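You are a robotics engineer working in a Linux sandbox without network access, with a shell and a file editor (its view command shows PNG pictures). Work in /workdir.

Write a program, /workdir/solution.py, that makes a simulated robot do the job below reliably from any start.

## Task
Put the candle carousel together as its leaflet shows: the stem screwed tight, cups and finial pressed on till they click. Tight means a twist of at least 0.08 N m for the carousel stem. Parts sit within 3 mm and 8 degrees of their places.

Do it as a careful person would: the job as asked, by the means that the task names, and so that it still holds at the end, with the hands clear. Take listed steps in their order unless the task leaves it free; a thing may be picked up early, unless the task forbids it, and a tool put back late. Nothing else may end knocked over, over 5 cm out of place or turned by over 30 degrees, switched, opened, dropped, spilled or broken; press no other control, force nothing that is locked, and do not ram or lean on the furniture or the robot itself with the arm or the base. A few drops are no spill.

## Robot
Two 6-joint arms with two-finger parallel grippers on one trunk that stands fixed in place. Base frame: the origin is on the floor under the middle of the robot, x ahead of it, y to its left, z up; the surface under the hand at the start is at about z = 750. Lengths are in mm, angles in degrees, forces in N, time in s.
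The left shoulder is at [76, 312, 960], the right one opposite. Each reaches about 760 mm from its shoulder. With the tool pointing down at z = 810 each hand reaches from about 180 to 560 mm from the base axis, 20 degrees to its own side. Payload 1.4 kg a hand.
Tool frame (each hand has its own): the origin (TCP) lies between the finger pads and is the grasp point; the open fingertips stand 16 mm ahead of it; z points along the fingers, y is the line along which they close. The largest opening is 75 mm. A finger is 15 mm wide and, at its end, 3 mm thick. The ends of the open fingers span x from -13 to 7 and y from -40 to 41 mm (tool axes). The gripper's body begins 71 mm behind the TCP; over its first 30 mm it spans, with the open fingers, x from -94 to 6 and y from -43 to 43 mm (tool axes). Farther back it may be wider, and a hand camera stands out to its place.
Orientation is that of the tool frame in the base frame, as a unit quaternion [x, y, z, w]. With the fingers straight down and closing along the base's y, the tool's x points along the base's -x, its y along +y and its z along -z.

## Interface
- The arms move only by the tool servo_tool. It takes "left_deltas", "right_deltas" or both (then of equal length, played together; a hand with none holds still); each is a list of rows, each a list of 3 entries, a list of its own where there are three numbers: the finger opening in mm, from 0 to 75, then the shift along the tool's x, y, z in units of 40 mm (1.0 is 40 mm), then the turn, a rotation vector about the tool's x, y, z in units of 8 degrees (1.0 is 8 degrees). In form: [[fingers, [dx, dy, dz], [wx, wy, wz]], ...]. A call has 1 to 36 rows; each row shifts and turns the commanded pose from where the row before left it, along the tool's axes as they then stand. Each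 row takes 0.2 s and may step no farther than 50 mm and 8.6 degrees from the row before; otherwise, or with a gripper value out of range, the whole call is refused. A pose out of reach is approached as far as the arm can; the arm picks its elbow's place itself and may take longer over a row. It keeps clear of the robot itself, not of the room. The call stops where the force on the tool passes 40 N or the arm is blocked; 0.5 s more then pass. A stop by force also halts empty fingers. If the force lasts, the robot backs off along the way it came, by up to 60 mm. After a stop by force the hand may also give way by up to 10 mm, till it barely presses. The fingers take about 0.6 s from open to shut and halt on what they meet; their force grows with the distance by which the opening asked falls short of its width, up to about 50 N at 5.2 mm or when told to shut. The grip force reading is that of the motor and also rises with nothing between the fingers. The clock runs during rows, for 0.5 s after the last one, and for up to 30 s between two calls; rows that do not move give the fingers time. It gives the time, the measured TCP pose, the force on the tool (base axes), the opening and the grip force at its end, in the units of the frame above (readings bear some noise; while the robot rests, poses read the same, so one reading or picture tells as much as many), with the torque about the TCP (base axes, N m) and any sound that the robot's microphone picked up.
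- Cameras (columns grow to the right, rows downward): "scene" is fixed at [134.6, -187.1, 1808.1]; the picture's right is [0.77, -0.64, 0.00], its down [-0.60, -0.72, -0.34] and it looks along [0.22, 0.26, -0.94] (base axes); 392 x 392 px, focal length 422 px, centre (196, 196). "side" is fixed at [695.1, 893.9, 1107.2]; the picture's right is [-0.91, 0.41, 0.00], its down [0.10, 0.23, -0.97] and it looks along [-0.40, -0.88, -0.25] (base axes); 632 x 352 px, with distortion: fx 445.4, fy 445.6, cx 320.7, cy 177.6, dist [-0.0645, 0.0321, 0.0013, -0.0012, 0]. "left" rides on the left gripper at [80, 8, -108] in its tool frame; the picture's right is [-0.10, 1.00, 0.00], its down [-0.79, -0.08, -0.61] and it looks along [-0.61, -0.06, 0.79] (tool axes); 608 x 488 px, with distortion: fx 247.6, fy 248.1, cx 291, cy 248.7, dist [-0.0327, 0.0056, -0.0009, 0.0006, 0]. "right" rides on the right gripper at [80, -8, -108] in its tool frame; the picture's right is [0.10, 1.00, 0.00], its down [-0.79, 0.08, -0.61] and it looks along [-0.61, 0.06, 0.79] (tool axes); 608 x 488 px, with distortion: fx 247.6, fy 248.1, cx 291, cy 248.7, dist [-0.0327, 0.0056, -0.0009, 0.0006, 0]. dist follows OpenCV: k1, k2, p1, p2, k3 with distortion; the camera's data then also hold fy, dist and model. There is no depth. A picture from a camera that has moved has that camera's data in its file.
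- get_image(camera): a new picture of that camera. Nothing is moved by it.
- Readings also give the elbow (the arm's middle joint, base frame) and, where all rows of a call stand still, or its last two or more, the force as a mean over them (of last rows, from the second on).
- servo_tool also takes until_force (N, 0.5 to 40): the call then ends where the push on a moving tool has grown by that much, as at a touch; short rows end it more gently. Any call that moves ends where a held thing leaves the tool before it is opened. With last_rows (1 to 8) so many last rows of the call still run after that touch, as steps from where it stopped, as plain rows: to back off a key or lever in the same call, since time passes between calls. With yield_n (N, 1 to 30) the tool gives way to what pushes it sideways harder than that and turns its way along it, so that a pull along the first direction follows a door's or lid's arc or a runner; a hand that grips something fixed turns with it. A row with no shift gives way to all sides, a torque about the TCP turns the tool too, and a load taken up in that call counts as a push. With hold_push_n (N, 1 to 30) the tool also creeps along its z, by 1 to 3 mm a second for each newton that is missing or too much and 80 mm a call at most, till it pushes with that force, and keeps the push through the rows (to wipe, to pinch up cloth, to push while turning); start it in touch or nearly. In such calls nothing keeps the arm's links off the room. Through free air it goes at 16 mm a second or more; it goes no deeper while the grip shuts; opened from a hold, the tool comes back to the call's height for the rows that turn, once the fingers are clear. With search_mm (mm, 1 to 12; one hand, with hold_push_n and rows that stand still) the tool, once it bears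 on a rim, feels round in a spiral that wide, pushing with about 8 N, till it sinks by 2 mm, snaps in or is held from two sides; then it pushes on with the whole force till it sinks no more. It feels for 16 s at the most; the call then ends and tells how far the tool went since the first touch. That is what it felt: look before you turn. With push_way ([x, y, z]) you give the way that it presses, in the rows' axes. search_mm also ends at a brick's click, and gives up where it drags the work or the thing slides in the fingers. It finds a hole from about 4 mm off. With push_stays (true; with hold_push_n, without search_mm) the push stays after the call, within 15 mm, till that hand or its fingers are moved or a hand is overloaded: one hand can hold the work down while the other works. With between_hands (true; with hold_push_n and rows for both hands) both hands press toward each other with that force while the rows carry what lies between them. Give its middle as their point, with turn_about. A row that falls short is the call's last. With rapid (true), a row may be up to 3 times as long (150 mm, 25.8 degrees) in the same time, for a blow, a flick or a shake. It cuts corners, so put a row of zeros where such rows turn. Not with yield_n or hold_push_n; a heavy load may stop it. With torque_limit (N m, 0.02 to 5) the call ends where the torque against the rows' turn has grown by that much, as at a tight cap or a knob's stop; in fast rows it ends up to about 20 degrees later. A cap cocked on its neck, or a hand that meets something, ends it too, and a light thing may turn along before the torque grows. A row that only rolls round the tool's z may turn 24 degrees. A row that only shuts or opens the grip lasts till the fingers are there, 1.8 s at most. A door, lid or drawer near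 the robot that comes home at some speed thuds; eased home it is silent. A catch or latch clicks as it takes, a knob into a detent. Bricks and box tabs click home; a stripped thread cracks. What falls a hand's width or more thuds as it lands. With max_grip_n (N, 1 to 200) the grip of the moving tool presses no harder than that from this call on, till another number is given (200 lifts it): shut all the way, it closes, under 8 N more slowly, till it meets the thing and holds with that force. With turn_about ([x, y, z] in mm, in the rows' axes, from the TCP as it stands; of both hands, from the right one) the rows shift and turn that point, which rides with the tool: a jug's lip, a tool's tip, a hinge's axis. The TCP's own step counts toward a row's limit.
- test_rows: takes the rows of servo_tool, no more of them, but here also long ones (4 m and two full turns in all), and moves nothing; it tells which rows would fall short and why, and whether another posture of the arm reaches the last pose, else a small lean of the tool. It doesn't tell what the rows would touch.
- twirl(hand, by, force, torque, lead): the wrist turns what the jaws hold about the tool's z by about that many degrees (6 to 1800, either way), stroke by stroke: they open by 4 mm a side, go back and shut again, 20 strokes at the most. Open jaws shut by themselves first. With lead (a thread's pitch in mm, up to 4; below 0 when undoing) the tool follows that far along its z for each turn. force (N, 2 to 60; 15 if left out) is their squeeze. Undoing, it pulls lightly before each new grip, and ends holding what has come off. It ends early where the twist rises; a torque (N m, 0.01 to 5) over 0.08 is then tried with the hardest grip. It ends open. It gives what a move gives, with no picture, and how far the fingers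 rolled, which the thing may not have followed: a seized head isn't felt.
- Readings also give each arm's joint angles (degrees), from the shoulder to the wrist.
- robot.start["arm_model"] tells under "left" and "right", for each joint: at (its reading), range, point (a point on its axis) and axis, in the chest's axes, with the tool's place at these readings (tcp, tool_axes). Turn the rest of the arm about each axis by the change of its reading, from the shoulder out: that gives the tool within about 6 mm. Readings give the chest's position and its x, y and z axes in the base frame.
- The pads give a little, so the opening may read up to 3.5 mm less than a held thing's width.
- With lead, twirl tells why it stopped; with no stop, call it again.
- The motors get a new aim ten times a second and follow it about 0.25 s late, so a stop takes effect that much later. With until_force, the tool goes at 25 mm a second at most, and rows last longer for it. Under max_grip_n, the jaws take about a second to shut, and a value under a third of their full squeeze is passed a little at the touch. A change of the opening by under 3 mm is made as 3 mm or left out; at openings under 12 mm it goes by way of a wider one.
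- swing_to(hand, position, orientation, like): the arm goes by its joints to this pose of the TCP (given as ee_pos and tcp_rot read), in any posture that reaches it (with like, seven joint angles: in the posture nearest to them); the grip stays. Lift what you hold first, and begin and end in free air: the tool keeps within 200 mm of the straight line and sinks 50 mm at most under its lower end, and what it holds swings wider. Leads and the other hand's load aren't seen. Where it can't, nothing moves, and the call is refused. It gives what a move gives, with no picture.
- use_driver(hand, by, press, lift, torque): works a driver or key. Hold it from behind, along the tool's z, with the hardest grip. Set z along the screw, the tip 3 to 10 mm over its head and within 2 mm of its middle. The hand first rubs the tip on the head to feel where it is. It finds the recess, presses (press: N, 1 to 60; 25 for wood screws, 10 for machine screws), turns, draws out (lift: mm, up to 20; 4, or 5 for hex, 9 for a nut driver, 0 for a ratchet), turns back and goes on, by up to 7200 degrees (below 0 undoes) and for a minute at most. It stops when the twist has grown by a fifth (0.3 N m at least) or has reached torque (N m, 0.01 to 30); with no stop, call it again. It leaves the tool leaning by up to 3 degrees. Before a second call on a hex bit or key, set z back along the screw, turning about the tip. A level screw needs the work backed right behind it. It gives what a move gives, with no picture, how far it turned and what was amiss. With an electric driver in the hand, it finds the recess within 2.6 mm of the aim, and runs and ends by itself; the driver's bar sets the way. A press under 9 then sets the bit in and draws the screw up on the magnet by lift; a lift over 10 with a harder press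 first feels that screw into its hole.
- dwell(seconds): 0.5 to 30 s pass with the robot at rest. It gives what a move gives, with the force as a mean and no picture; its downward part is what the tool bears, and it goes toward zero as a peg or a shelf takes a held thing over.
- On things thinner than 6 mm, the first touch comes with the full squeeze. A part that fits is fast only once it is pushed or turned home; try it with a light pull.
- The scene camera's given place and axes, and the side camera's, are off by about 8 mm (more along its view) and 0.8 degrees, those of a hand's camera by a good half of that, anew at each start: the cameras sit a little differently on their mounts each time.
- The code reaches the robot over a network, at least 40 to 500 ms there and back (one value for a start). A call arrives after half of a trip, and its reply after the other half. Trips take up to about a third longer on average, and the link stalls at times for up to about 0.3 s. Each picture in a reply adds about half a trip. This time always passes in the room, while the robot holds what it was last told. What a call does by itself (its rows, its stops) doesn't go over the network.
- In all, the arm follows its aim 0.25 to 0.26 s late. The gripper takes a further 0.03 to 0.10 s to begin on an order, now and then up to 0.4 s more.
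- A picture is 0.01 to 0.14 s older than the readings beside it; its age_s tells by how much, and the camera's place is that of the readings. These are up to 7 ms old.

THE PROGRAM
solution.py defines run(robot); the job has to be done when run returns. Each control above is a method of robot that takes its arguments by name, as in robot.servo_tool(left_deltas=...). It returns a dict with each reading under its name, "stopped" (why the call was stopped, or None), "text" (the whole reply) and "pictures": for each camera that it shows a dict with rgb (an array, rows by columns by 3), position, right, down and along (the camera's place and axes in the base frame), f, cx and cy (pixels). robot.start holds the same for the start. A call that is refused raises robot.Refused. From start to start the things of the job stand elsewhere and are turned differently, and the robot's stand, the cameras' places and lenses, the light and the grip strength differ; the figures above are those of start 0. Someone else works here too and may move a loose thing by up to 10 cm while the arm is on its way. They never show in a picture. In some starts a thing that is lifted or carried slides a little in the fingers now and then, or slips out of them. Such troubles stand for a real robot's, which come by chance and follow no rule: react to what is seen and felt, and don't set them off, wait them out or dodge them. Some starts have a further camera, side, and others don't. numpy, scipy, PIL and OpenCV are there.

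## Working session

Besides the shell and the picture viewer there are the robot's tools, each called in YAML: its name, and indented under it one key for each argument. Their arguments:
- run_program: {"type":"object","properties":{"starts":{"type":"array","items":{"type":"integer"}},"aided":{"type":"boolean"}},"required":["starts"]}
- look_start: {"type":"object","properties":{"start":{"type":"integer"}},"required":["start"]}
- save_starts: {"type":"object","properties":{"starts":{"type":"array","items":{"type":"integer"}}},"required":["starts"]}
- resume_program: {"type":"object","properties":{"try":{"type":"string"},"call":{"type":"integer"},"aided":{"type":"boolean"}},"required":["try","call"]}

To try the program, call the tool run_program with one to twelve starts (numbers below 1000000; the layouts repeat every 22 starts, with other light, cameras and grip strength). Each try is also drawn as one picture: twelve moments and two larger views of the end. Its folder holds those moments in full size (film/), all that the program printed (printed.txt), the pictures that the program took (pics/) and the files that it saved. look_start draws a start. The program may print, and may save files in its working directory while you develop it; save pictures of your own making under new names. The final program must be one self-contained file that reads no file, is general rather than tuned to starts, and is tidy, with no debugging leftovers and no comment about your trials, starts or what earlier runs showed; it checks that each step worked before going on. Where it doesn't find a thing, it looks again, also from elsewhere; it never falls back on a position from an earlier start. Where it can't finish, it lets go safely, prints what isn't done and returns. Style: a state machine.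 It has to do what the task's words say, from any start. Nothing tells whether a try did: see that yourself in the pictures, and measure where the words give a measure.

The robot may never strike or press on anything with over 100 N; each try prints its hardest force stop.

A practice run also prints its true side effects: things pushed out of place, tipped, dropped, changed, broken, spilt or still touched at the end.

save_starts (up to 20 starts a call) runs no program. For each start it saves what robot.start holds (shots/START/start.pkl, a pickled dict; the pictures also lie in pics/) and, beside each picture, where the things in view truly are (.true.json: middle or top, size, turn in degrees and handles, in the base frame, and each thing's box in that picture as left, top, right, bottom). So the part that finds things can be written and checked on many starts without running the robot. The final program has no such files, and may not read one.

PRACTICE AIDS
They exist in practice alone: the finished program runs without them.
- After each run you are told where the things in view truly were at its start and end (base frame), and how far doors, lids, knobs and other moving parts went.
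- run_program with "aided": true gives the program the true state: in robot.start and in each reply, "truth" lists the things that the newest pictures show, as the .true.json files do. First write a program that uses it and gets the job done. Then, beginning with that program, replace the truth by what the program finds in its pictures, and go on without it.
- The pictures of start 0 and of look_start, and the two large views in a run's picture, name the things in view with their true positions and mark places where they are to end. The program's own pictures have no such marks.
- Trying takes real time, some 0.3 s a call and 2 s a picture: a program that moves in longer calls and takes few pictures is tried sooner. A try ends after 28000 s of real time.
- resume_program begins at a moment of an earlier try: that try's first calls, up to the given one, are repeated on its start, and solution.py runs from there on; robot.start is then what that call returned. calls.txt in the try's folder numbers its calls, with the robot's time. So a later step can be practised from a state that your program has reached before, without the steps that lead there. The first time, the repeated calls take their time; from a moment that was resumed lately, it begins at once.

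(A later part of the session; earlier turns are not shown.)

```bash
cd /workdir; cat > lib0.py <<'E'
import numpy as np, cv2, pickle, time
from scipy.spatial.transform import Rotation as Rot
def pose(r,h): return np.array(r[h+'_ee_pos'],float), Rot.from_quat(r[h+'_tcp_rot']).as_matrix()
DOWN=np.diag([-1.,1,-1])
def Rz(a): return Rot.from_euler('z',a,degrees=True).as_matrix()
def Ry(a): return Rot.from_euler('y',a,degrees=True).as_matrix()
def Rx(a): return Rot.from_euler('x',a,degrees=True).as_matrix()
def rows(p0,R0,p1,R1,w,step=40,ang=8):
    rv=Rot.from_matrix(R0.T@R1).as_rotvec(degrees=True)
    n=int(max(1,np.ceil(np.linalg.norm(p1-p0)/step),np.ceil(np.linalg.norm(rv)/ang)))
    out=[];R=R0
    for i in range(n):
        out.append([float(w),list(map(float,R.T@(p1-p0)/n/40)),list(map(float,rv/n/8))])
        R=R@Rot.from_rotvec(rv/n,degrees=True).as_matrix()
    return out
class A:
    def __init__(s,robot):
        s.robot=robot; s.r=robot.start; s.cmd={h:pose(s.r,h) for h in('left','right')}; s.w={'left':75,'right':75}; s.log=[]
    def go(s,h,p,R,w=None,step=40,**kw):
        if w is not None: s.w[h]=w
        p=np.array(p,float)
        rr=rows(*s.cmd[h],p,R,s.w[h],step)
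        for i in range(0,len(rr),36):
            t=time.time()
            s.r=s.robot.servo_tool(**{h+'_deltas':rr[i:i+36]},**kw)
        s.cmd[h]=(p,R)
        q,Q=pose(s.r,h)
        print('go',h,p,'err',np.round(q-p,1),np.round(Rot.from_matrix(Q@R.T).as_rotvec(degrees=True),2),s.r['stopped'],list(s.r['pictures']),s.r[h+'_wrist_force'],s.r[h+'_joint angles'],round(time.time()-t,1))
        s.log.append(s.r)
        return s.r
    def pic(s,c):
        t=time.time()
        r=s.robot.get_image(camera=c); s.log.append(r); print('pic',round(time.time()-t,1)); return r
    def save(s): pickle.dump(s.log,open('log.pkl','wb'))
E
cat lib0.py > solution.py; cat >> solution.py <<'E'
def run(robot):
    a=A(robot)
    print([m for m in dir(robot) if not m.startswith('_')])
    r=a.go('left',[380,200,980],DOWN); print(r['text']); print(r.keys())
    r=a.pic('left'); print(r['text']); print(r.keys())
    a.go('left',[520,120,980],DOWN); a.pic('left')
    a.go('left',[600,90,930],DOWN); a.pic('left')
    a.go('left',[600,150,900],DOWN); a.pic('left')
    a.go('left',[600,30,900],DOWN); a.pic('left')
    a.go('left',[420,50,860],DOWN); a.pic('left')
    a.go('left',[400,230,860],DOWN); a.pic('left')
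    a.go('right',[380,-200,960],DOWN); a.pic('right')
    a.go('right',[400,-140,860],DOWN); a.pic('right')
    a.save()
E
```

```text
(no output)
```

run_program:
  starts: [0]
  aided: true

```text
start 0: the program ran to its end; ended at 18 s after 18 calls; force stops 0; side effects: none; picture: runs/004_start0/film.png
truly, at the start (base frame, mm): carousel plinth middle [484.0, 50.0, 766.0], turned -90.0 degrees; carousel candle middle [422.0, 325.0, 798.0], turned 90.0 degrees; carousel candle middle [512.0, 325.0, 798.0], turned 90.0 degrees; carousel candle middle [422.0, 375.0, 798.0], turned 90.0 degrees; carousel candle middle [512.0, 375.0, 798.0], turned 90.0 degrees; wooden fir tree middle [331.0, -255.0, 763.0], turned -90.0 degrees; wooden fir tree middle [427.0, -225.0, 795.0], turned -90.0 degrees; vane wheel middle [467.0, -145.0, 776.0], turned -90.0 degrees; candle cup middle [403.0, 188.0, 780.0], turned 44.0 degrees; candle cup middle [507.0, 210.0, 780.0], turned 90.0 degrees; candle cup middle [427.0, 270.0, 780.0], turned 90.0 degrees; candle cup middle [507.0, 270.0, 780.0], turned 90.0 degrees; carousel stem middle [427.0, -275.0, 836.0], turned -90.0 degrees; finial middle [586.0, -259.0, 758.0], turned 179.0 degrees; blue gym shorts middle [370.0, 748.0, 785.0], its own corners (two of the hem, then the upper outer ends) [[401.0, 791.0, 755.0], [303.0, 771.0, 755.0], [304.0, 809.0, 774.0], [380.0, 858.0, 756.0]], the middle of its top edge [284.0, 746.0, 807.0], 21% lying open; candle board middle [467.0, 295.0, 767.0], turned 0.0 degrees
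truly, at the end (base frame, mm): carousel plinth middle [484.0, 50.0, 766.0], turned -90.0 degrees; carousel candle middle [422.0, 325.0, 798.0], turned 90.0 degrees; carousel candle middle [512.0, 325.0, 798.0], turned 90.0 degrees; carousel candle middle [422.0, 375.0, 798.0], turned 90.0 degrees; carousel candle middle [512.0, 375.0, 798.0], turned 90.0 degrees; wooden fir tree middle [331.0, -255.0, 763.0], turned -90.0 degrees; wooden fir tree middle [427.0, -225.0, 795.0], turned -90.0 degrees; vane wheel middle [467.0, -145.0, 776.0], turned -90.0 degrees; candle cup middle [403.0, 188.0, 780.0], turned 44.0 degrees; candle cup middle [507.0, 210.0, 780.0], turned 90.0 degrees; candle cup middle [427.0, 270.0, 780.0], turned 90.0 degrees; candle cup middle [507.0, 270.0, 780.0], turned 90.0 degrees; carousel stem middle [427.0, -275.0, 836.0], turned -90.0 degrees; finial middle [586.0, -259.0, 758.0], turned 179.0 degrees; trimmings board middle [467.0, -195.0, 762.0], turned -180.0 degrees; candle board middle [467.0, 295.0, 767.0], turned 0.0 degrees
22.6, 0.0, 77.2, 79.1, 89.6, 13.7] 0.7
t: 2.3
left_ee_pos: [379.4, 199.4, 980.1]
left_tcp_rot: [0.016, 1.0, -0.005, 0.008]
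left_wrist_force: [-1.8, 1.3, -0.8]
left_ft_torque: [0.05, -0.03, -0.06]
left_width: 74.9
left_gripper_force: 0.1
left_joint angles: [15.5, 22.6, 0.0, 77.2, 79.1, 89.6, 13.7]
left_elbow: [177.2, 267.9, 1204.1]
right_ee_pos: [270.3, -447.7, 967.5]
right_tcp_rot: [0.006, 1.0, -0.003, -0.008]
right_wrist_force: [0.3, -0.6, 0.8]
right_ft_torque: [-0.01, 0.0, 0.02]
right_width: 74.9
right_gripper_force: 0.1
right_joint angles: [-29.8, 5.4, 0.0, 101.9, 73.2, 90.8, -29.1]
right_elbow: [98.9, -321.9, 1223.0]
left joints allow a turn about the tool's z of: [140.0, -100.0]
chest position: [-0.1, -0.2, 960.1]
chest axes: [[1.0, 0.0, 0.0], [0.0, 1.0, 0.0001], [0.0, -0.0001, 1.0]]
dict_keys(['stopped', 'text', 't', 'left_ee_pos', 'left_tcp_rot', 'left_wrist_force', 'left_ft_torque', 'left_width', 'left_gripper_force', 'left_joint angles', 'left_elbow', 'right_ee_pos', 'right_tcp_rot', 'right_wrist_force', 'right_ft_torque', 'right_width', 'right_gripper_force', 'right_joint angles', 'right_elbow', "left joints allow a turn about the tool's z of", 'chest position', 'chest axes', 'truth', 'pictures'])
pic 0.7
taken
dict_keys(['stopped', 'text', 'taken', 'truth', 'pictures'])
go left [520. 120. 980.] err [-91.6  53.4  -0.6] [-0.8  -1.15 -0.57] None [] [-4.3, 1.2, -1.9] [17.0, 37.0, 0.0, 55.4, 86.3, 89.6, 16.3] 0.4
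pic 0.6
go left [600.  90. 930.] err [-161.3   79.5   38.3] [-0.46  0.11 -0.46] None [] [-4.9, 1.8, -1.6] [17.0, 41.6, 0.0, 50.5, 87.9, 89.5, 16.7] 0.4
pic 0.7
go left [600. 150. 900.] err [-161.2   75.7   26.6] [0.23 2.75 1.6 ] None [] [4.6, 0.4, 0.1] [9.7, 39.5, 0.0, 64.0, 79.1, 89.7, 11.3] 0.5
pic 0.7
go left [600.  30. 900.] err [-155.8   74.1   40.1] [-1.15 -1.72 -1.95] None [] [-4.3, 1.1, -1.7] [24.6, 47.5, 0.0, 46.4, 84.1, 89.6, 22.7] 0.6
pic 0.7
go left [420.  50. 860.] err [-159.3   80.3   35.2] [ 0.46  1.72 -1.15] None [] [1.2, -1.1, -0.1] [34.6, 10.5, 0.0, 113.1, 58.2, 89.5, 33.5] 0.6
pic 0.8
go left [400. 230. 860.] err [-152.5   74.5   34.1] [ 0.34 -0.46  2.64] None [] [2.2, 0.4, 0.2] [-1.5, -5.9, 0.0, 130.0, 55.4, 90.3, 1.1] 0.6
pic 0.8
go right [ 380. -200.  960.] err [-0.2 -2.4 -0.3] [ 0.34 -0.92  1.49] None [] [-2.3, 0.4, -2.0] [15.1, 22.5, 0.0, 82.0, 74.6, 89.9, 13.7] 0.7
pic 0.8
go right [ 400. -140.  860.] err [-3.  -2.7  8.4] [0.11 0.46 0.92] None [] [1.0, 0.5, -1.2] [22.4, 34.9, 0.0, 84.5, 61.0, 89.7, 21.5] 0.4
pic 0.8
```

```bash
cd /workdir; ls -R runs/004_start0 | head -70; cat runs/004_start0/calls.txt; head -c 1500 runs/004_start0/printed.txt
```

```text
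runs/004_start0:
calls.txt
film
film.png
log.pkl
pics
printed.txt
solution.py

runs/004_start0/film:
00_0s.png
01_0s.png
02_5s.png
03_5s.png
04_5s.png
05_11s.png
06_11s.png
07_16s.png
08_16s.png
09_16s.png
10_18s.png
11_18s.png

runs/004_start0/pics:
000_left.json
000_left.png
000_right.json
000_right.png
000_scene.json
000_scene.png
000_side.json
000_side.png
002_left.json
002_left.png
004_left.json
004_left.png
007_left.json
007_left.png
009_left.json
009_left.png
011_left.json
011_left.png
014_left.json
014_left.png
016_left.json
016_left.png
018_right.json
018_right.png
021_right.json
021_right.png
1 2.3 s servo_tool
2 2.6 s get_image
3 3.9 s servo_tool
4 4.2 s get_image
5 5.4 s servo_tool
6 5.7 s get_image
7 7.0 s servo_tool
8 7.3 s get_image
9 8.9 s servo_tool
10 9.2 s get_image
11 11.1 s servo_tool
12 11.4 s get_image
13 13.4 s servo_tool
14 13.7 s get_image
15 16.0 s servo_tool
16 16.3 s get_image
17 17.9 s servo_tool
18 18.1 s get_image
['Refused', 'start']
go left [380. 200. 980.] err [-0.6 -0.6  0.1] [-0.57 -0.92 -1.83] None [] [-1.8, 1.3, -0.8] [15.5, 22.6, 0.0, 77.2, 79.1, 89.6, 13.7] 0.7
t: 2.3
left_ee_pos: [379.4, 199.4, 980.1]
left_tcp_rot: [0.016, 1.0, -0.005, 0.008]
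left_wrist_force: [-1.8, 1.3, -0.8]
left_ft_torque: [0.05, -0.03, -0.06]
left_width: 74.9
left_gripper_force: 0.1
left_joint angles: [15.5, 22.6, 0.0, 77.2, 79.1, 89.6, 13.7]
left_elbow: [177.2, 267.9, 1204.1]
right_ee_pos: [270.3, -447.7, 967.5]
right_tcp_rot: [0.006, 1.0, -0.003, -0.008]
right_wrist_force: [0.3, -0.6, 0.8]
right_ft_torque: [-0.01, 0.0, 0.02]
right_width: 74.9
right_gripper_force: 0.1
right_joint angles: [-29.8, 5.4, 0.0, 101.9, 73.2, 90.8, -29.1]
right_elbow: [98.9, -321.9, 1223.0]
left joints allow a turn about the tool's z of: [140.0, -100.0]
chest position: [-0.1, -0.2, 960.1]
chest axes: [[1.0, 0.0, 0.0], [0.0, 1.0, 0.0001], [0.0, -0.0001, 1.0]]
dict_keys(['stopped', 'text', 't', 'left_ee_pos', 'left_tcp_rot', 'left_wrist_force', 'left_ft_torque', 'left_width', 'left_gripper_force', 'left_joint angles', 'left_elbow', 'right_ee_pos', 'right_tcp_rot', 'right_wrist_force', 'right_ft_torque', 'right_width', 'right_gripper_force', 'right_joint angles', 'right_elbow', "left joints allow a turn about the tool's z of", 'chest position', 'chest axes', 'truth', 'pictures'])
pic 0.7
taken
dict_keys(['stopped', 'text', 'taken', 'truth', 'pictures'])
go left [520. 120. 980.] err [-91.6  53.4  -0.6] [-0.8  -1.15 -0.57] None [] [
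```

View /workdir/runs/004_start0/film.png

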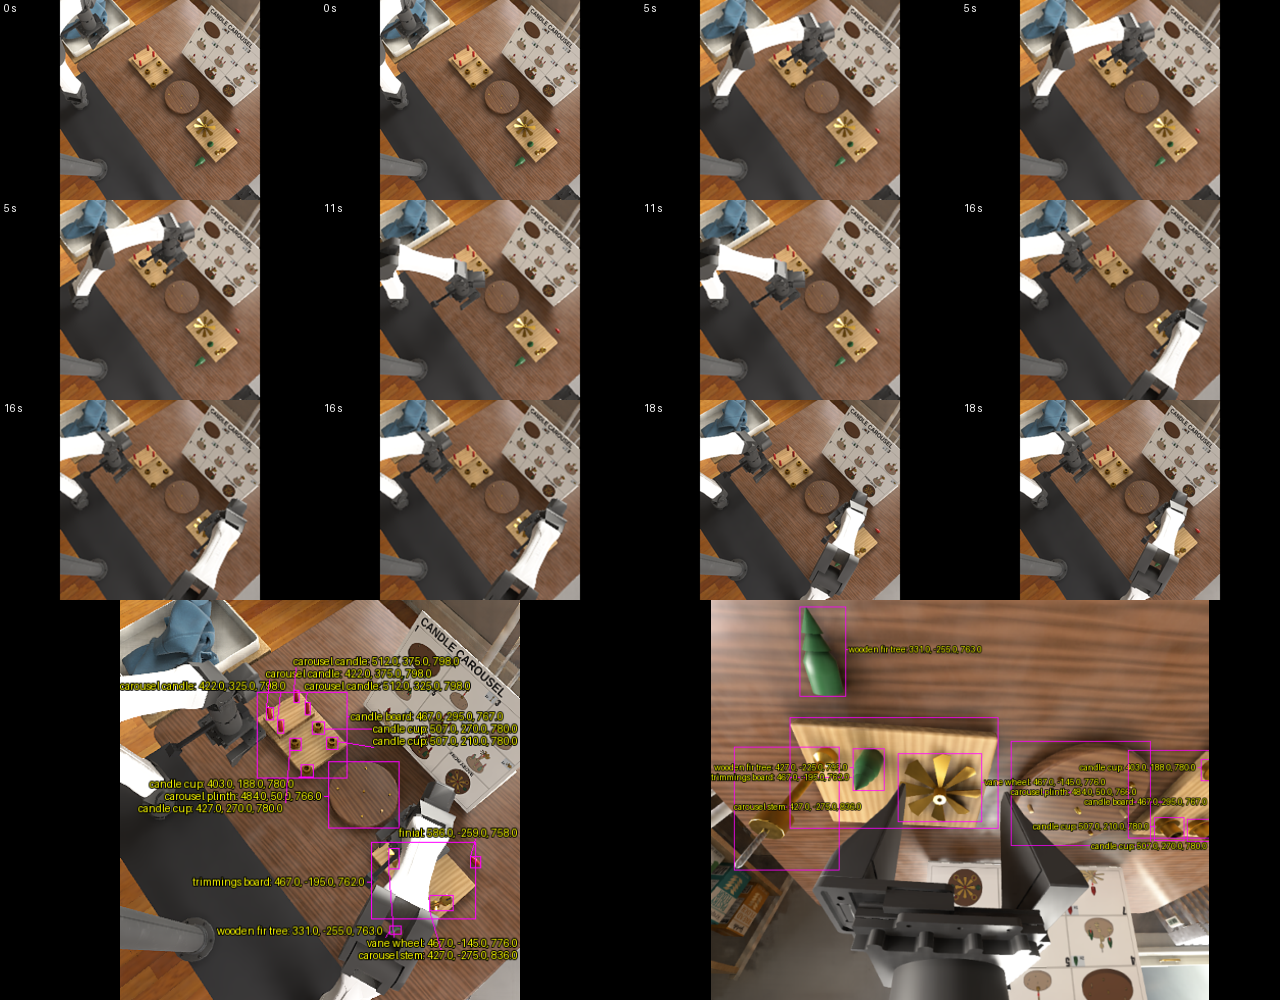

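```bash
cd /workdir; cat >> lib0.py <<'E'
class Kin:
    def __init__(s,start,h):
        m=start['arm_model'][h]; s.idx=[0,1,3,4,5,6]
        s.at=np.array(m['at'])[s.idx]; s.rng=np.array(m['range'])[s.idx]
        s.pt=np.array(m['point'])[s.idx]+start['chest position']; s.ax=np.array(m['axis'])[s.idx]; s.ax/=np.linalg.norm(s.ax,axis=1)[:,None]
        s.tcp=np.array(m['tcp'])+start['chest position']; s.R=Rot.from_matrix(np.array(m['tool_axes']).T).as_matrix()
    def fk(s,q,jac=False):
        R=np.eye(3);t=np.zeros(3);P=[];Ax=[]
        for i in range(6):
            P.append(R@s.pt[i]+t);Ax.append(R@s.ax[i])
            Q=cv2.Rodrigues(s.ax[i]*np.radians(q[i]-s.at[i]))[0]
            t=t+R@(s.pt[i]-Q@s.pt[i]);R=R@Q
        p=R@s.tcp+t
        if jac:
            J=np.array([np.r_[np.cross(a,p-c),a] for a,c in zip(Ax,P)]).T
            return p,R@s.R,J,np.array(P)
        return p,R@s.R
    def ik(s,p,R,q0=None):
        q=np.array(s.at if q0 is None else q0,float)
        for it in range(60):
            a,B,J,_=s.fk(q,True)
            e=np.r_[p-a,200*Rot.from_matrix(R@B.T).as_rotvec()]
            if np.linalg.norm(e)<0.02: break
            J[3:]*=200
            d=np.degrees(np.linalg.solve(J.T@J+4*np.eye(6),J.T@e)); q=q+d*min(1,20/np.abs(d).max())
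        return q,np.linalg.norm(e),min((q-s.rng[:,0]).min(),(s.rng[:,1]-q).min())
E
cat > t1.py <<'E'
from lib0 import *
s=pickle.load(open('shots/0/start.pkl','rb'))
log=pickle.load(open('runs/004_start0/log.pkl','rb'))
K={h:Kin(s,h) for h in('left','right')}
for r in log:
    if 't' in r:
        for h in K:
            p,R=K[h].fk(np.array(r[h+'_joint angles'])[K[h].idx]); q,Q=pose(r,h)
            print(h,np.round(p-q,1),np.round(Rot.from_matrix(R@Q.T).as_rotvec(degrees=True),2),end=' ')
        print()
for p,t in [([520,120,930],55),([560,100,900],60),([500,100,950],50),([480,50,860],30),([600,50,860],30)]:
    print(p,t,K['left'].ik(np.array(p,float),Ry(-t)@DOWN))
E
python3 t1.py
```

```text
left [ 0.2 -0.2  0.2] [-0.1  -0.05  0.03] right [ 0.  -0.3  0.3] [-0.11 -0.09 -0.02] 
left [ 0.  -0.3  0.2] [ 0.04  0.01 -0.13] right [ 0.  -0.3  0.3] [-0.11 -0.09 -0.02] 
left [-0.2 -0.1  0.1] [-0.02  0.03  0.16] right [ 0.  -0.3  0.3] [-0.11 -0.09 -0.02] 
left [ 0.2 -0.2  0.3] [-0.05 -0.14  0.01] right [ 0.  -0.3  0.3] [-0.11 -0.09 -0.02] 
left [ 0.1 -0.1  0.2] [-0.03  0.04  0.04] right [ 0.  -0.3  0.3] [-0.11 -0.09 -0.02] 
left [-0.4  0.1  0.1] [0.13 0.05 0.06] right [ 0.  -0.3  0.3] [-0.11 -0.09 -0.02] 
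left [-0.2  0.3  0.2] [-0.04 -0.05 -0.03] right [ 0.  -0.4  0.3] [-0.11 -0.09 -0.02] 
left [-0.1  0.2  0.3] [-0.04 -0.05  0.03] right [ 0.  -0.3  0.2] [-0.02  0.07 -0.1 ] 
left [-0.6  0.2  0.1] [-0.04  0.05  0.03] right [-0.3 -0.2  0.4] [ 0.01  0.02 -0.03] 
[520, 120, 930] 55 (array([ 27.26513028,  18.64509149, 109.24057023,   0.34678607,
       112.03971521,  16.46725126]), np.float64(0.002368385906043993), np.float64(65.75942977468148))
[560, 100, 900] 60 (array([ 27.86943287,  29.22220975, 105.26261825, -11.3322239 ,
       113.87959656,  14.80964894]), np.float64(6.54483955740898e-05), np.float64(64.1204034359015))
[500, 100, 950] 50 (array([ 30.3827416 ,  17.58811736, 102.19654471,  14.42577021,
       112.79538999,  20.64838696]), np.float64(0.0015299633413596563), np.float64(65.20461000923196))
[480, 50, 860] 30 (array([ 33.67780088,  36.98624604,  84.86427929,  32.49163288,
       106.09812955,  29.98611725]), np.float64(1.8199691124116676e-05), np.float64(55.5083671180587))
[600, 50, 860] 30 (array([ 26.7873224 ,  77.23101146,   9.74467773,  65.73012176,
       103.02293837,  23.60873324]), np.float64(1.1513024937652057), np.float64(7.744677733984659))
```

```bash
cd /workdir; cat lib0.py > solution.py; cat >> solution.py <<'E'
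def run(robot):
    a=A(robot)
    a.go('left',[380,250,980],Ry(-30)@DOWN)
    a.go('left',[560,100,960],Ry(-50)@DOWN); a.pic('left')
    a.go('left',[640,180,930],Ry(-60)@DOWN); a.pic('left')
    a.go('left',[640,60,930],Rz(-10)@Ry(-60)@DOWN); a.pic('left')
    a.go('left',[610,160,870],Ry(-55)@DOWN); a.pic('left')
    a.go('left',[610,60,870],Ry(-55)@DOWN); a.pic('left')
    a.go('left',[520,50,860],Ry(-30)@DOWN); a.pic('left')
    a.go('left',[520,50,810],Ry(-30)@DOWN); a.pic('left')
    a.go('left',[470,50,810],Ry(-45)@DOWN); a.pic('left')
    a.go('left',[470,190,840],Ry(-45)@DOWN); a.pic('left')
    a.go('left',[470,300,880],Ry(-45)@DOWN); a.pic('left')
    a.go('right',[380,-200,970],Ry(-30)@DOWN)
    a.go('right',[480,-145,830],Ry(-30)@DOWN); a.pic('right')
    a.go('right',[480,-145,960],Ry(-30)@DOWN); 
    a.go('right',[470,-275,950],Ry(-50)@DOWN); a.pic('right')
    a.go('right',[600,-259,940],Ry(-40)@DOWN); a.pic('right')
    a.save()
E
```

```text
(no output)
```

run_program:
  starts: [0]
  aided: true

```text
start 0: the program ran to its end; ended at 32 s after 29 calls; force stops 0; side effects: none; picture: runs/005_start0/film.png
truly, at the start (base frame, mm): carousel plinth middle [484.0, 50.0, 766.0], turned -90.0 degrees; carousel candle middle [422.0, 325.0, 798.0], turned 90.0 degrees; carousel candle middle [512.0, 325.0, 798.0], turned 90.0 degrees; carousel candle middle [422.0, 375.0, 798.0], turned 90.0 degrees; carousel candle middle [512.0, 375.0, 798.0], turned 90.0 degrees; wooden fir tree middle [331.0, -255.0, 763.0], turned -90.0 degrees; wooden fir tree middle [427.0, -225.0, 795.0], turned -90.0 degrees; vane wheel middle [467.0, -145.0, 776.0], turned -90.0 degrees; candle cup middle [403.0, 188.0, 780.0], turned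 44.0 degrees; candle cup middle [507.0, 210.0, 780.0], turned 90.0 degrees; candle cup middle [427.0, 270.0, 780.0], turned 90.0 degrees; candle cup middle [507.0, 270.0, 780.0], turned 90.0 degrees; carousel stem middle [427.0, -275.0, 836.0], turned -90.0 degrees; finial middle [586.0, -259.0, 758.0], turned 179.0 degrees; blue gym shorts middle [370.0, 748.0, 785.0], its own corners (two of the hem, then the upper outer ends) [[401.0, 791.0, 755.0], [303.0, 771.0, 755.0], [304.0, 809.0, 774.0], [380.0, 858.0, 756.0]], the middle of its top edge [284.0, 746.0, 807.0], 21% lying open; candle board middle [467.0, 295.0, 767.0], turned 0.0 degrees
truly, at the end (base frame, mm): carousel plinth middle [484.0, 50.0, 766.0], turned -90.0 degrees; carousel candle middle [422.0, 325.0, 798.0], turned 90.0 degrees; carousel candle middle [512.0, 325.0, 798.0], turned 90.0 degrees; carousel candle middle [422.0, 375.0, 798.0], turned 90.0 degrees; carousel candle middle [512.0, 375.0, 798.0], turned 90.0 degrees; wooden fir tree middle [331.0, -255.0, 763.0], turned -90.0 degrees; wooden fir tree middle [427.0, -225.0, 795.0], turned -90.0 degrees; vane wheel middle [467.0, -145.0, 776.0], turned -90.0 degrees; candle cup middle [403.0, 188.0, 780.0], turned 44.0 degrees; candle cup middle [507.0, 210.0, 780.0], turned 90.0 degrees; candle cup middle [427.0, 270.0, 780.0], turned 90.0 degrees; candle cup middle [507.0, 270.0, 780.0], turned 90.0 degrees; carousel stem middle [427.0, -275.0, 836.0], turned -90.0 degrees; finial middle [586.0, -259.0, 758.0], turned 179.0 degrees; candle board middle [467.0, 295.0, 767.0], turned 0.0 degrees; trimmings board middle [467.0, -195.0, 762.0], turned -180.0 degrees
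go left [380. 250. 980.] err [-4.  -2.1  4. ] [-0.29  0.93 -2.45] None [] [1.8, 0.6, 2.0] [10.2, -6.5, 0.0, 111.9, 45.7, 93.5, 7.0] 0.8
go left [560. 100. 960.] err [-9.2  3.8 -5.7] [ 0.32  2.35 -1.24] None [] [-2.6, 2.4, -1.3] [26.2, 27.5, 0.0, 86.0, 21.6, 108.4, 17.1] 0.7
pic 0.9
go left [640. 180. 930.] err [-3.1  4.8  7.4] [-0.05  0.92  1.69] None [] [1.3, 0.0, 0.7] [14.6, 34.4, 0.0, 87.4, 0.1, 103.9, 8.6] 0.5
pic 0.7
go left [640.  60. 930.] err [-0.9 -1.4  9.5] [-0.99 -1.39 -0.44] None [] [-4.3, 0.5, -0.2] [25.5, 41.9, 0.0, 76.2, 1.1, 102.9, 8.0] 0.5
pic 0.7
go left [610. 160. 870.] err [ -4.5  -0.4 -18.3] [ 0.99  2.54 -0.91] None [] [3.3, -0.8, -0.8] [17.7, 39.6, 0.0, 95.0, -5.8, 103.8, 9.7] 0.6
pic 0.6
go left [610.  60. 870.] err [ 0.  -4.2  9.5] [-0.94 -1.46 -2.17] None [] [-3.3, 1.7, -0.3] [28.7, 44.3, 0.0, 82.1, 0.0, 111.4, 16.1] 0.5
pic 0.8
go left [520.  50. 860.] err [ 5.3  5.9 -6.4] [ 0.89 -1.43 -0.24] None [] [-2.1, -0.4, -0.8] [30.6, 44.6, 0.0, 73.8, 34.1, 105.9, 26.2] 0.5
pic 0.7
go left [520.  50. 810.] err [ 0.6  4.9 11.4] [ 0.66 -0.16  0.18] None [] [0.4, -0.7, -0.6] [30.8, 47.0, 0.0, 76.8, 30.0, 105.5, 27.2] 0.5
pic 0.6
go left [470.  50. 810.] err [-14.3   4.4 -17.8] [ 2.3   5.23 -1.65] None [] [0.2, -1.5, -1.9] [37.6, 36.1, 0.0, 108.0, 2.9, 113.5, 28.0] 0.4
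pic 0.7
go left [470. 190. 840.] err [-0.3  4.8 -7.7] [0.61 0.95 2.11] None [] [1.6, -0.6, -0.7] [18.6, 19.8, 0.0, 126.7, -8.4, 104.7, 14.8] 0.5
pic 0.7
go left [470. 300. 880.] err [ 3.9  4.6 -4.6] [ 0.33 -0.54  2.49] None [] [0.4, 0.9, -1.4] [-0.1, 10.2, 0.0, 128.6, -4.4, 91.9, 1.5] 0.5
pic 0.7
go right [ 380. -200.  970.] err [-6.3  1.5  1.6] [0.33 1.15 1.87] None [] [0.0, -0.1, -0.3] [20.0, -3.5, 0.0, 111.8, 44.0, 98.3, 16.1] 0.7
go right [ 480. -145.  830.] err [-12.9  -7.4  -3.7] [-0.76  2.34  0.63] None [] [-1.6, -1.0, 0.2] [22.0, 29.4, 0.0, 105.3, 19.6, 100.3, 18.8] 0.7
pic 0.7
go right [ 480. -145.  960.] err [  6.7   0.9 -11.5] [ 0.46 -0.74  0.48] None [] [-0.3, -0.5, -0.1] [22.1, 22.8, 0.0, 86.6, 41.5, 100.4, 19.0] 0.5
go right [ 470. -275.  950.] err [ -8.1  -2.9 -10.6] [-0.42  3.69 -2.09] None [] [1.8, 0.4, 0.6] [4.9, 0.7, 0.0, 123.2, 10.1, 95.3, 4.5] 0.5
pic 0.8
go right [ 600. -259.  940.] err [ 5.8 -3.4  8.7] [-0.35 -3.33 -0.37] None [] [-2.3, -0.5, -1.5] [4.9, 33.0, 0.0, 77.0, 26.8, 93.9, 3.6] 0.6
pic 0.6
```

```bash
cd /workdir; ls runs/005_start0/pics/*.png; cat > mont.py <<'E'
import sys,cv2,numpy as np
def mont(ims,out,cols=2):
    h=max(i.shape[0] for i in ims);w=max(i.shape[1] for i in ims)
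    rows=(len(ims)+cols-1)//cols
    M=np.zeros((rows*h,cols*w,3),np.uint8)
    for k,i in enumerate(ims): M[k//cols*h:k//cols*h+i.shape[0],k%cols*w:k%cols*w+i.shape[1]]=i
    cv2.imwrite(out,M)
E
python3 - <<'E'
from mont import *
import glob
fs=sorted(glob.glob('runs/005_start0/pics/*.png'))[4:]
ims=[cv2.imread(f)[::-1,::-1] for f in fs]
mont([cv2.resize(i[200:],None,fx=1.5,fy=1.5,interpolation=cv2.INTER_CUBIC) for i in ims[:6]],'v1.png')
mont(ims[6:],'v2.png',3)
E
```

```text
runs/005_start0/pics/000_left.png
runs/005_start0/pics/000_right.png
runs/005_start0/pics/000_scene.png
runs/005_start0/pics/000_side.png
runs/005_start0/pics/003_left.png
runs/005_start0/pics/006_left.png
runs/005_start0/pics/008_left.png
runs/005_start0/pics/010_left.png
runs/005_start0/pics/013_left.png
runs/005_start0/pics/015_left.png
runs/005_start0/pics/017_left.png
runs/005_start0/pics/020_left.png
runs/005_start0/pics/022_left.png
runs/005_start0/pics/024_left.png
runs/005_start0/pics/028_right.png
runs/005_start0/pics/032_right.png
runs/005_start0/pics/034_right.png
```

View /workdir/v1.png

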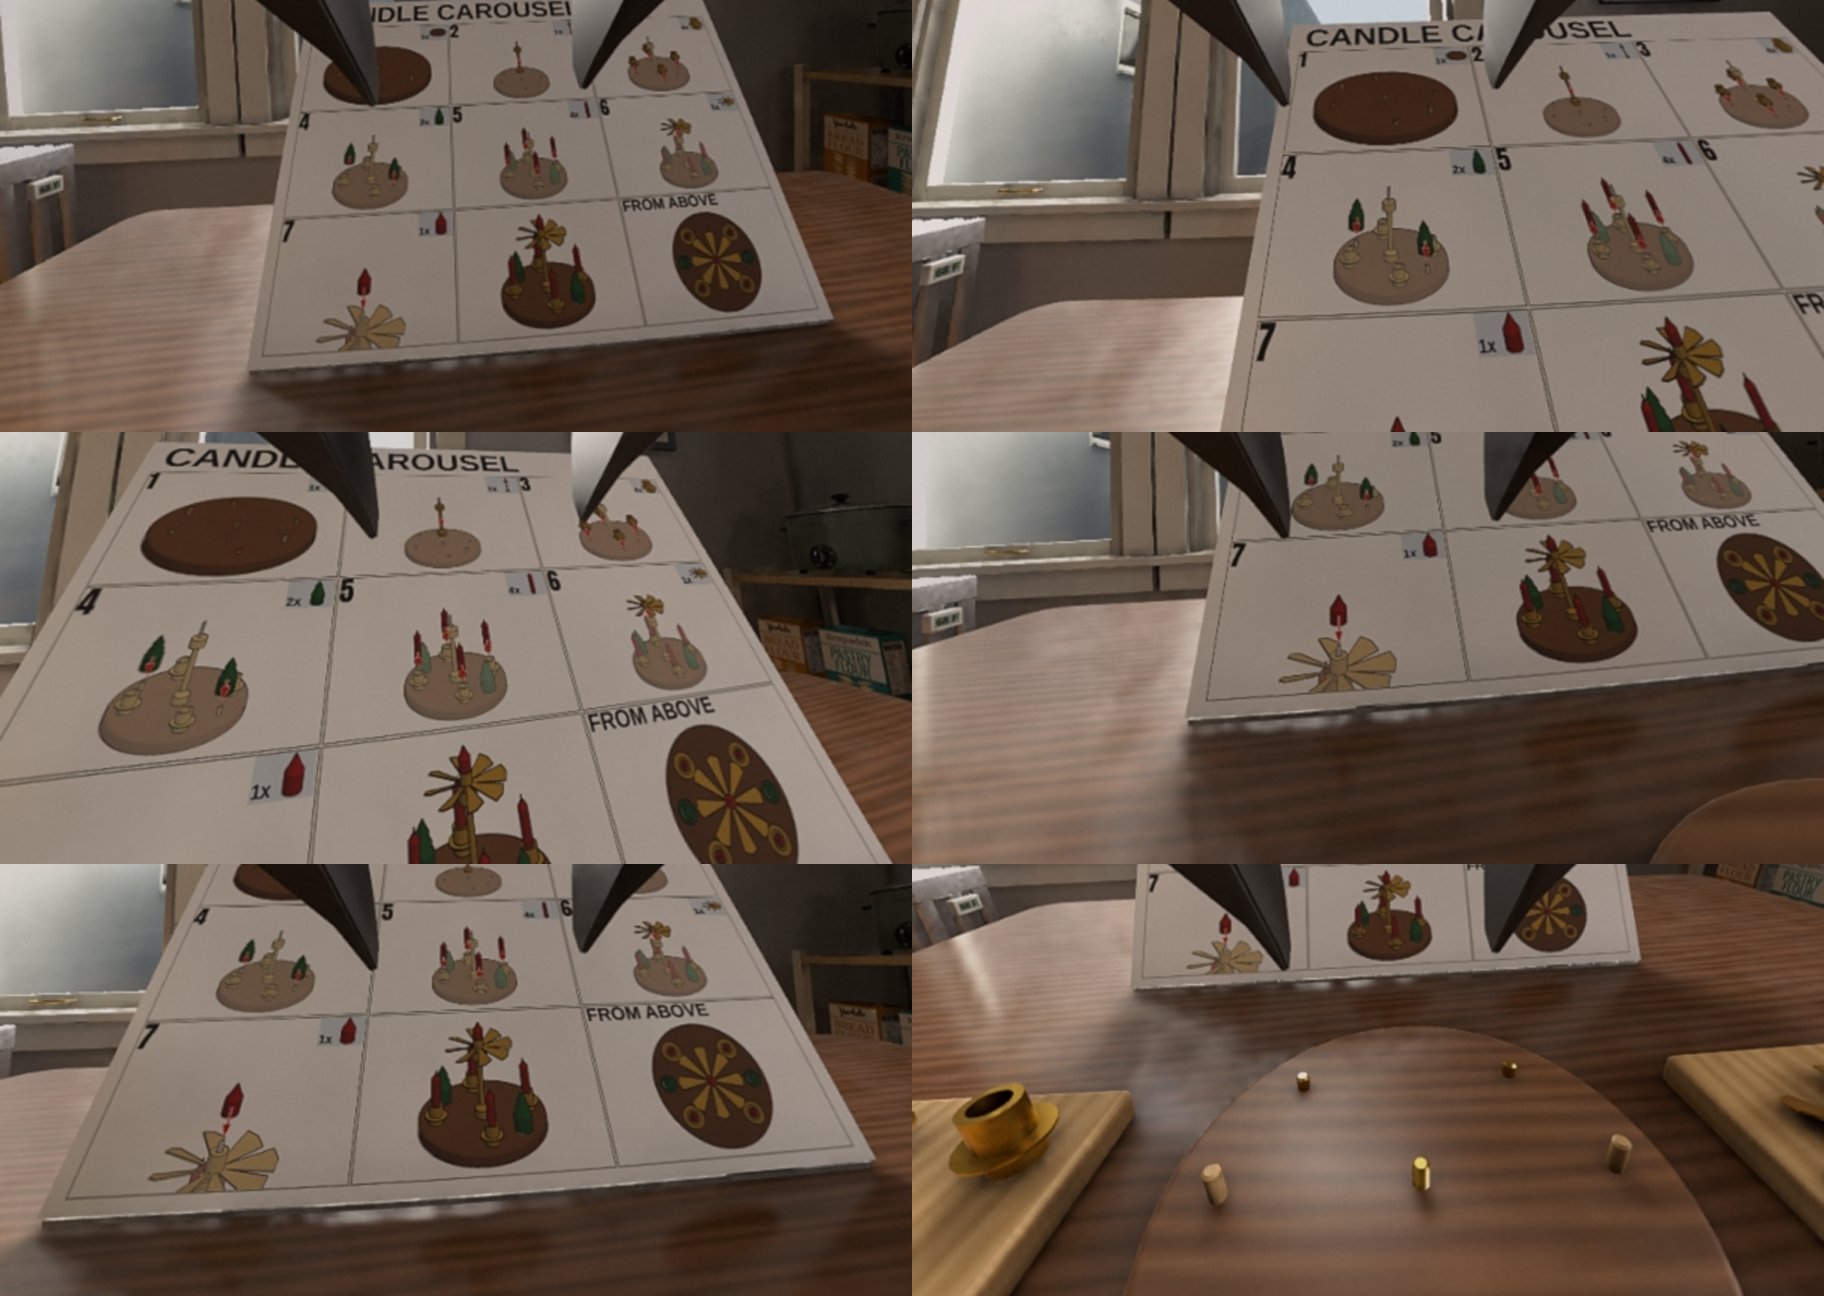

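View /workdir/v2.png

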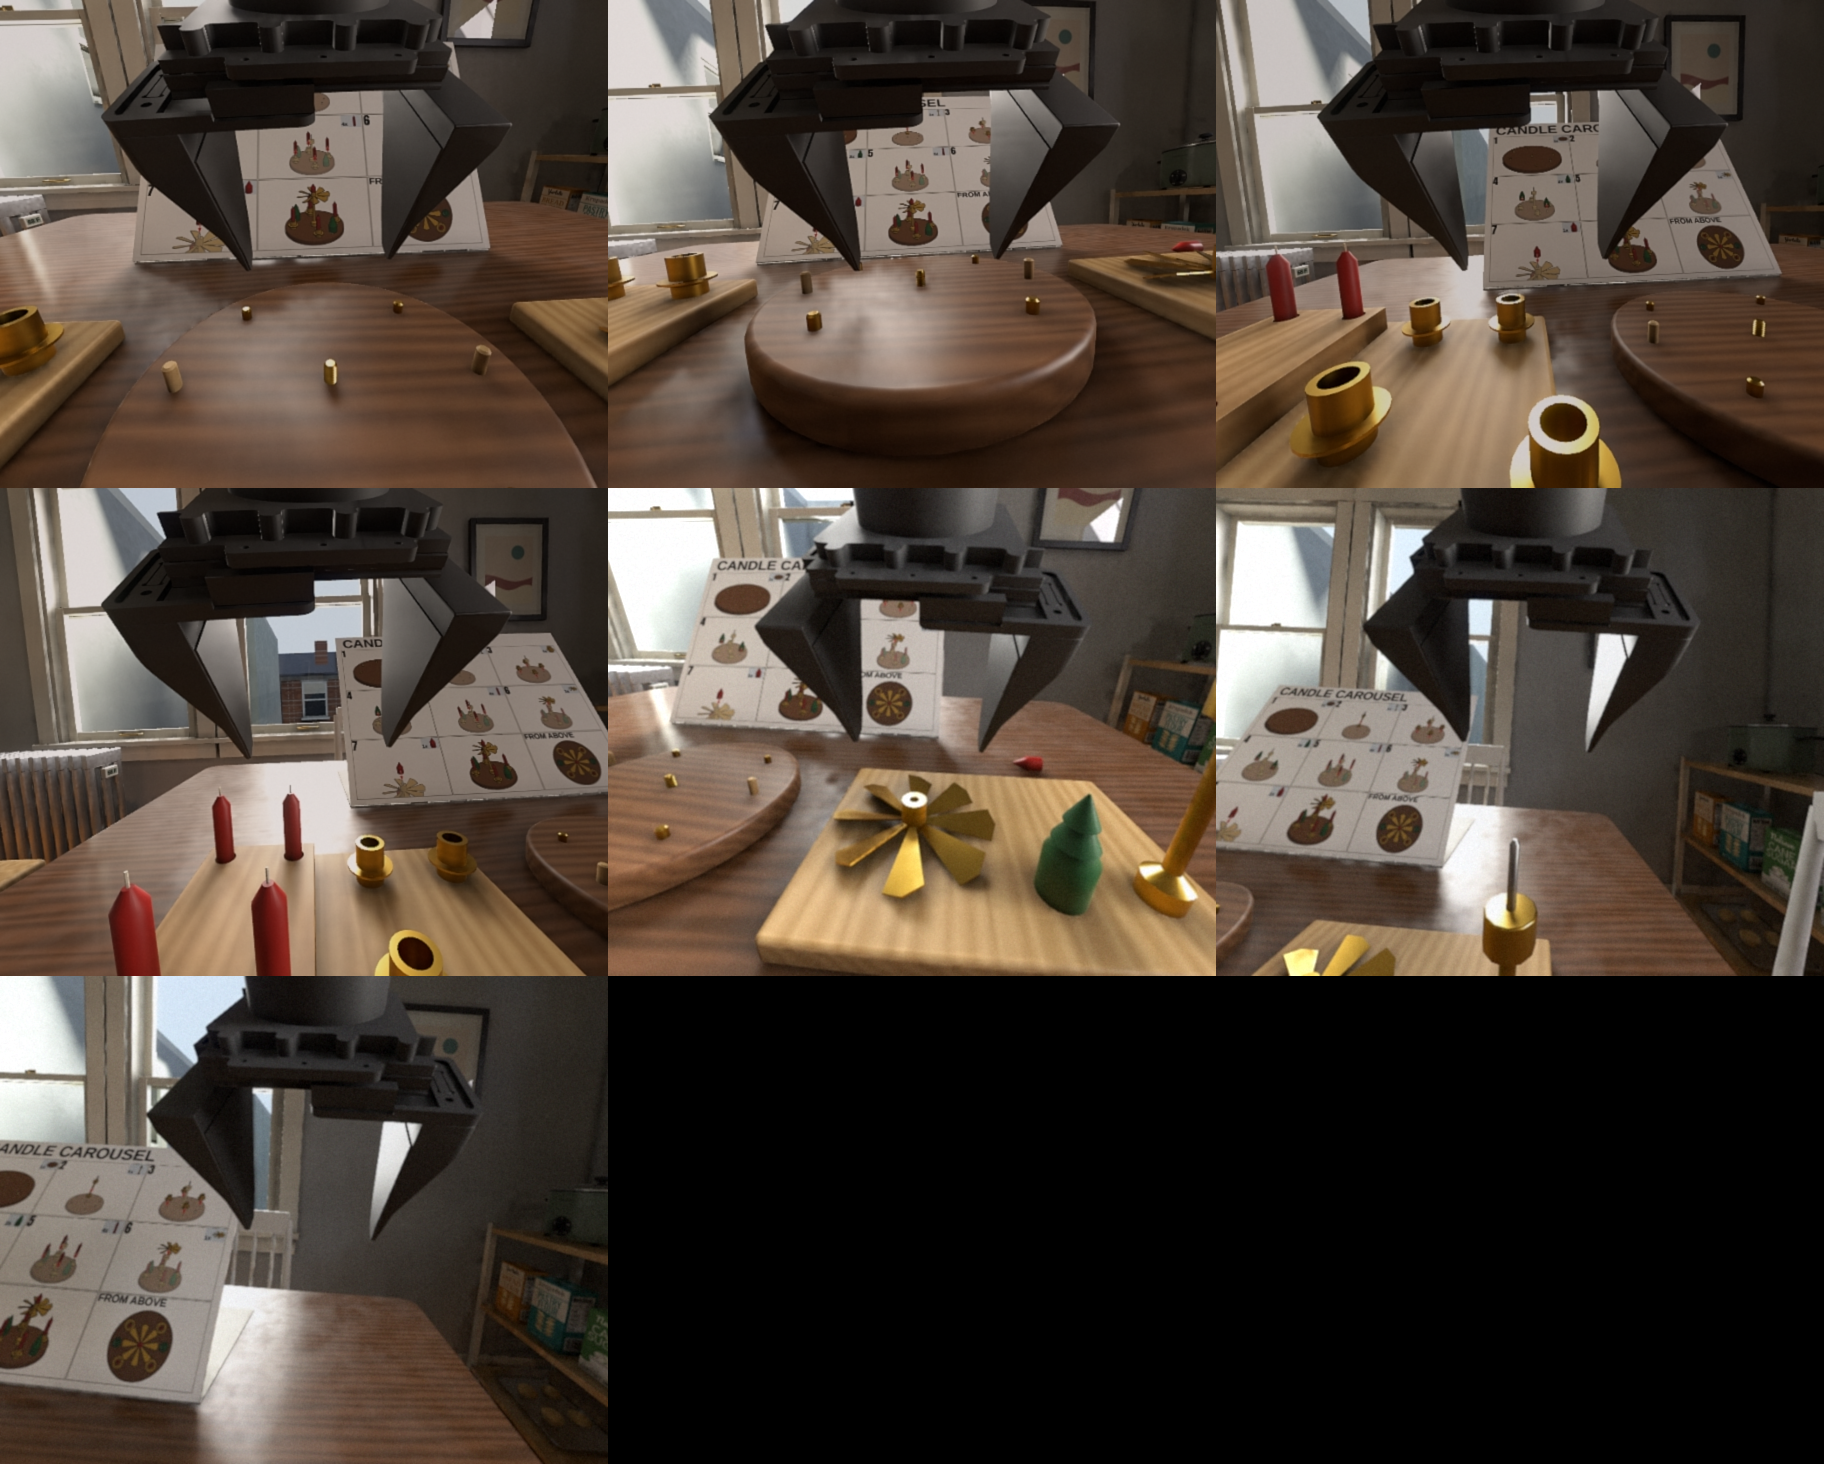

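```bash
cd /workdir; cat lib0.py > solution.py; cat >> solution.py <<'E'
def run(robot):
    a=A(robot); K=Kin(robot.start,'left'); h='left'
    rec=[]
    def note(tag):
        p,R=a.cmd[h]; q=np.array(a.r[h+'_joint angles'])[K.idx]
        qc,e,m=K.ik(p,R,q); pp,RR=pose(a.r,h); qm,_,_=K.ik(pp,RR,q)
        rec.append((tag,a.r['t'],qc,q,qm,p,pp,a.r[h+'_wrist_force'],a.r[h+'_ft_torque']))
    def go(p,R,tag,step=40,still=0):
        rr=rows(*a.cmd[h],np.array(p,float),R,75,step)+[[75,[0,0,0],[0,0,0]]]*still
        a.r=robot.servo_tool(left_deltas=rr); a.cmd[h]=(np.array(p,float),R); note(tag)
    def goq(qs,tag):
        rr=[];c=a.cmd[h]
        for q in qs:
            n=K.fk(q); rr+=rows(*c,*n,75,45,8.5); c=n
        a.r=robot.servo_tool(left_deltas=rr); a.cmd[h]=c; note(tag)
    R=Ry(-25)@DOWN; p=np.array([400,100,900.])
    go(p,R,'arrive')
    for i in range(3): a.r=robot.dwell(seconds=0.5); note('dwell')
    q0=K.ik(p,R)[0]
    for s in [0.3,0.6,0.9,1.2,1.6,2,2.5,3,3.3,3.6,3.3,3,2.5,2,1.5,1,0.5,0,-0.5,-1,-1.3,-1.6,-1.9,-2.2]:
        goq([q0+s],'all%+.1f'%s)
    a.r=robot.dwell(seconds=2); note('dwell')
    for amp in (3,2,1.2):
        goq([q0+amp*(-1)**i*(1-i/12) for i in range(13)],'dither%g'%amp)
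        goq([q0-4],'away')
    for j in range(6):
        for s in (4,0,-4,0):
            q=q0.copy(); q[j]+=s; goq([q],'j%d%+d'%(j,s))
    pickle.dump(rec,open('rec.pkl','wb'))
E
```

```text
(no output)
```

run_program:
  starts: [0,3]

```text
start 0: the program ran to its end; ended at 75 s after 59 calls; force stops 0; side effects: none; picture: runs/006_start0/film.png
truly, at the start (base frame, mm): carousel plinth middle [484.0, 50.0, 766.0], turned -90.0 degrees; carousel candle middle [422.0, 325.0, 798.0], turned 90.0 degrees; carousel candle middle [512.0, 325.0, 798.0], turned 90.0 degrees; carousel candle middle [422.0, 375.0, 798.0], turned 90.0 degrees; carousel candle middle [512.0, 375.0, 798.0], turned 90.0 degrees; wooden fir tree middle [331.0, -255.0, 763.0], turned -90.0 degrees; wooden fir tree middle [427.0, -225.0, 795.0], turned -90.0 degrees; vane wheel middle [467.0, -145.0, 776.0], turned -90.0 degrees; candle cup middle [403.0, 188.0, 780.0], turned 44.0 degrees; candle cup middle [507.0, 210.0, 780.0], turned 90.0 degrees; candle cup middle [427.0, 270.0, 780.0], turned 90.0 degrees; candle cup middle [507.0, 270.0, 780.0], turned 90.0 degrees; carousel stem middle [427.0, -275.0, 836.0], turned -90.0 degrees; finial middle [586.0, -259.0, 758.0], turned 179.0 degrees; blue gym shorts middle [370.0, 748.0, 785.0], its own corners (two of the hem, then the upper outer ends) [[401.0, 791.0, 755.0], [303.0, 771.0, 755.0], [304.0, 809.0, 774.0], [380.0, 858.0, 756.0]], the middle of its top edge [284.0, 746.0, 807.0], 21% lying open; candle board middle [467.0, 295.0, 767.0], turned 0.0 degrees
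truly, at the end (base frame, mm): carousel plinth middle [484.0, 50.0, 766.0], turned -90.0 degrees; carousel candle middle [422.0, 325.0, 798.0], turned 90.0 degrees; carousel candle middle [512.0, 325.0, 798.0], turned 90.0 degrees; carousel candle middle [422.0, 375.0, 798.0], turned 90.0 degrees; carousel candle middle [512.0, 375.0, 798.0], turned 90.0 degrees; wooden fir tree middle [331.0, -255.0, 763.0], turned -90.0 degrees; wooden fir tree middle [427.0, -225.0, 795.0], turned -90.0 degrees; vane wheel middle [467.0, -145.0, 776.0], turned -90.0 degrees; candle cup middle [403.0, 188.0, 780.0], turned 44.0 degrees; candle cup middle [507.0, 210.0, 780.0], turned 90.0 degrees; candle cup middle [427.0, 270.0, 780.0], turned 90.0 degrees; candle cup middle [507.0, 270.0, 780.0], turned 90.0 degrees; carousel stem middle [427.0, -275.0, 836.0], turned -90.0 degrees; finial middle [586.0, -259.0, 758.0], turned 179.0 degrees; candle board middle [467.0, 295.0, 767.0], turned 0.0 degrees; trimmings board middle [467.0, -195.0, 762.0], turned -180.0 degrees

start 3: the program ran to its end; ended at 85 s after 59 calls; force stops 0; side effects: none; picture: runs/006_start3/film.png
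truly, at the start (base frame, mm): carousel plinth middle [515.0, 104.0, 766.0], turned -95.0 degrees; carousel candle middle [422.0, 375.0, 798.0], turned 90.0 degrees; carousel candle middle [512.0, 375.0, 798.0], turned 90.0 degrees; carousel candle middle [422.0, 425.0, 798.0], turned 90.0 degrees; carousel candle middle [512.0, 425.0, 798.0], turned 90.0 degrees; wooden fir tree middle [507.0, -225.0, 795.0], turned -90.0 degrees; wooden fir tree middle [427.0, -175.0, 795.0], turned -90.0 degrees; vane wheel middle [467.0, -95.0, 776.0], turned -90.0 degrees; candle cup middle [394.0, 264.0, 780.0], turned 86.0 degrees; candle cup middle [507.0, 260.0, 780.0], turned 90.0 degrees; candle cup middle [427.0, 320.0, 780.0], turned 90.0 degrees; candle cup middle [481.0, 314.0, 780.0], turned -121.0 degrees; carousel stem middle [427.0, -225.0, 836.0], turned -90.0 degrees; finial middle [507.0, -175.0, 781.0], turned -90.0 degrees; candle board middle [467.0, 345.0, 767.0], turned 0.0 degrees; trimmings board middle [467.0, -145.0, 762.0], turned -180.0 degrees
truly, at the end (base frame, mm): carousel plinth middle [515.0, 104.0, 766.0], turned -95.0 degrees; carousel candle middle [422.0, 375.0, 798.0], turned 90.0 degrees; carousel candle middle [512.0, 375.0, 798.0], turned 90.0 degrees; carousel candle middle [422.0, 425.0, 798.0], turned 90.0 degrees; carousel candle middle [512.0, 425.0, 798.0], turned 90.0 degrees; wooden fir tree middle [507.0, -225.0, 795.0], turned -90.0 degrees; wooden fir tree middle [427.0, -175.0, 795.0], turned -90.0 degrees; vane wheel middle [467.0, -95.0, 776.0], turned -90.0 degrees; candle cup middle [394.0, 264.0, 780.0], turned 86.0 degrees; candle cup middle [507.0, 260.0, 780.0], turned 90.0 degrees; candle cup middle [427.0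, 320.0, 780.0], turned 90.0 degrees; candle cup middle [481.0, 314.0, 780.0], turned -121.0 degrees; carousel stem middle [427.0, -225.0, 836.0], turned -90.0 degrees; finial middle [507.0, -175.0, 781.0], turned -90.0 degrees; trimmings board middle [467.0, -145.0, 762.0], turned -180.0 degrees; candle board middle [467.0, 345.0, 767.0], turned 0.0 degrees
```

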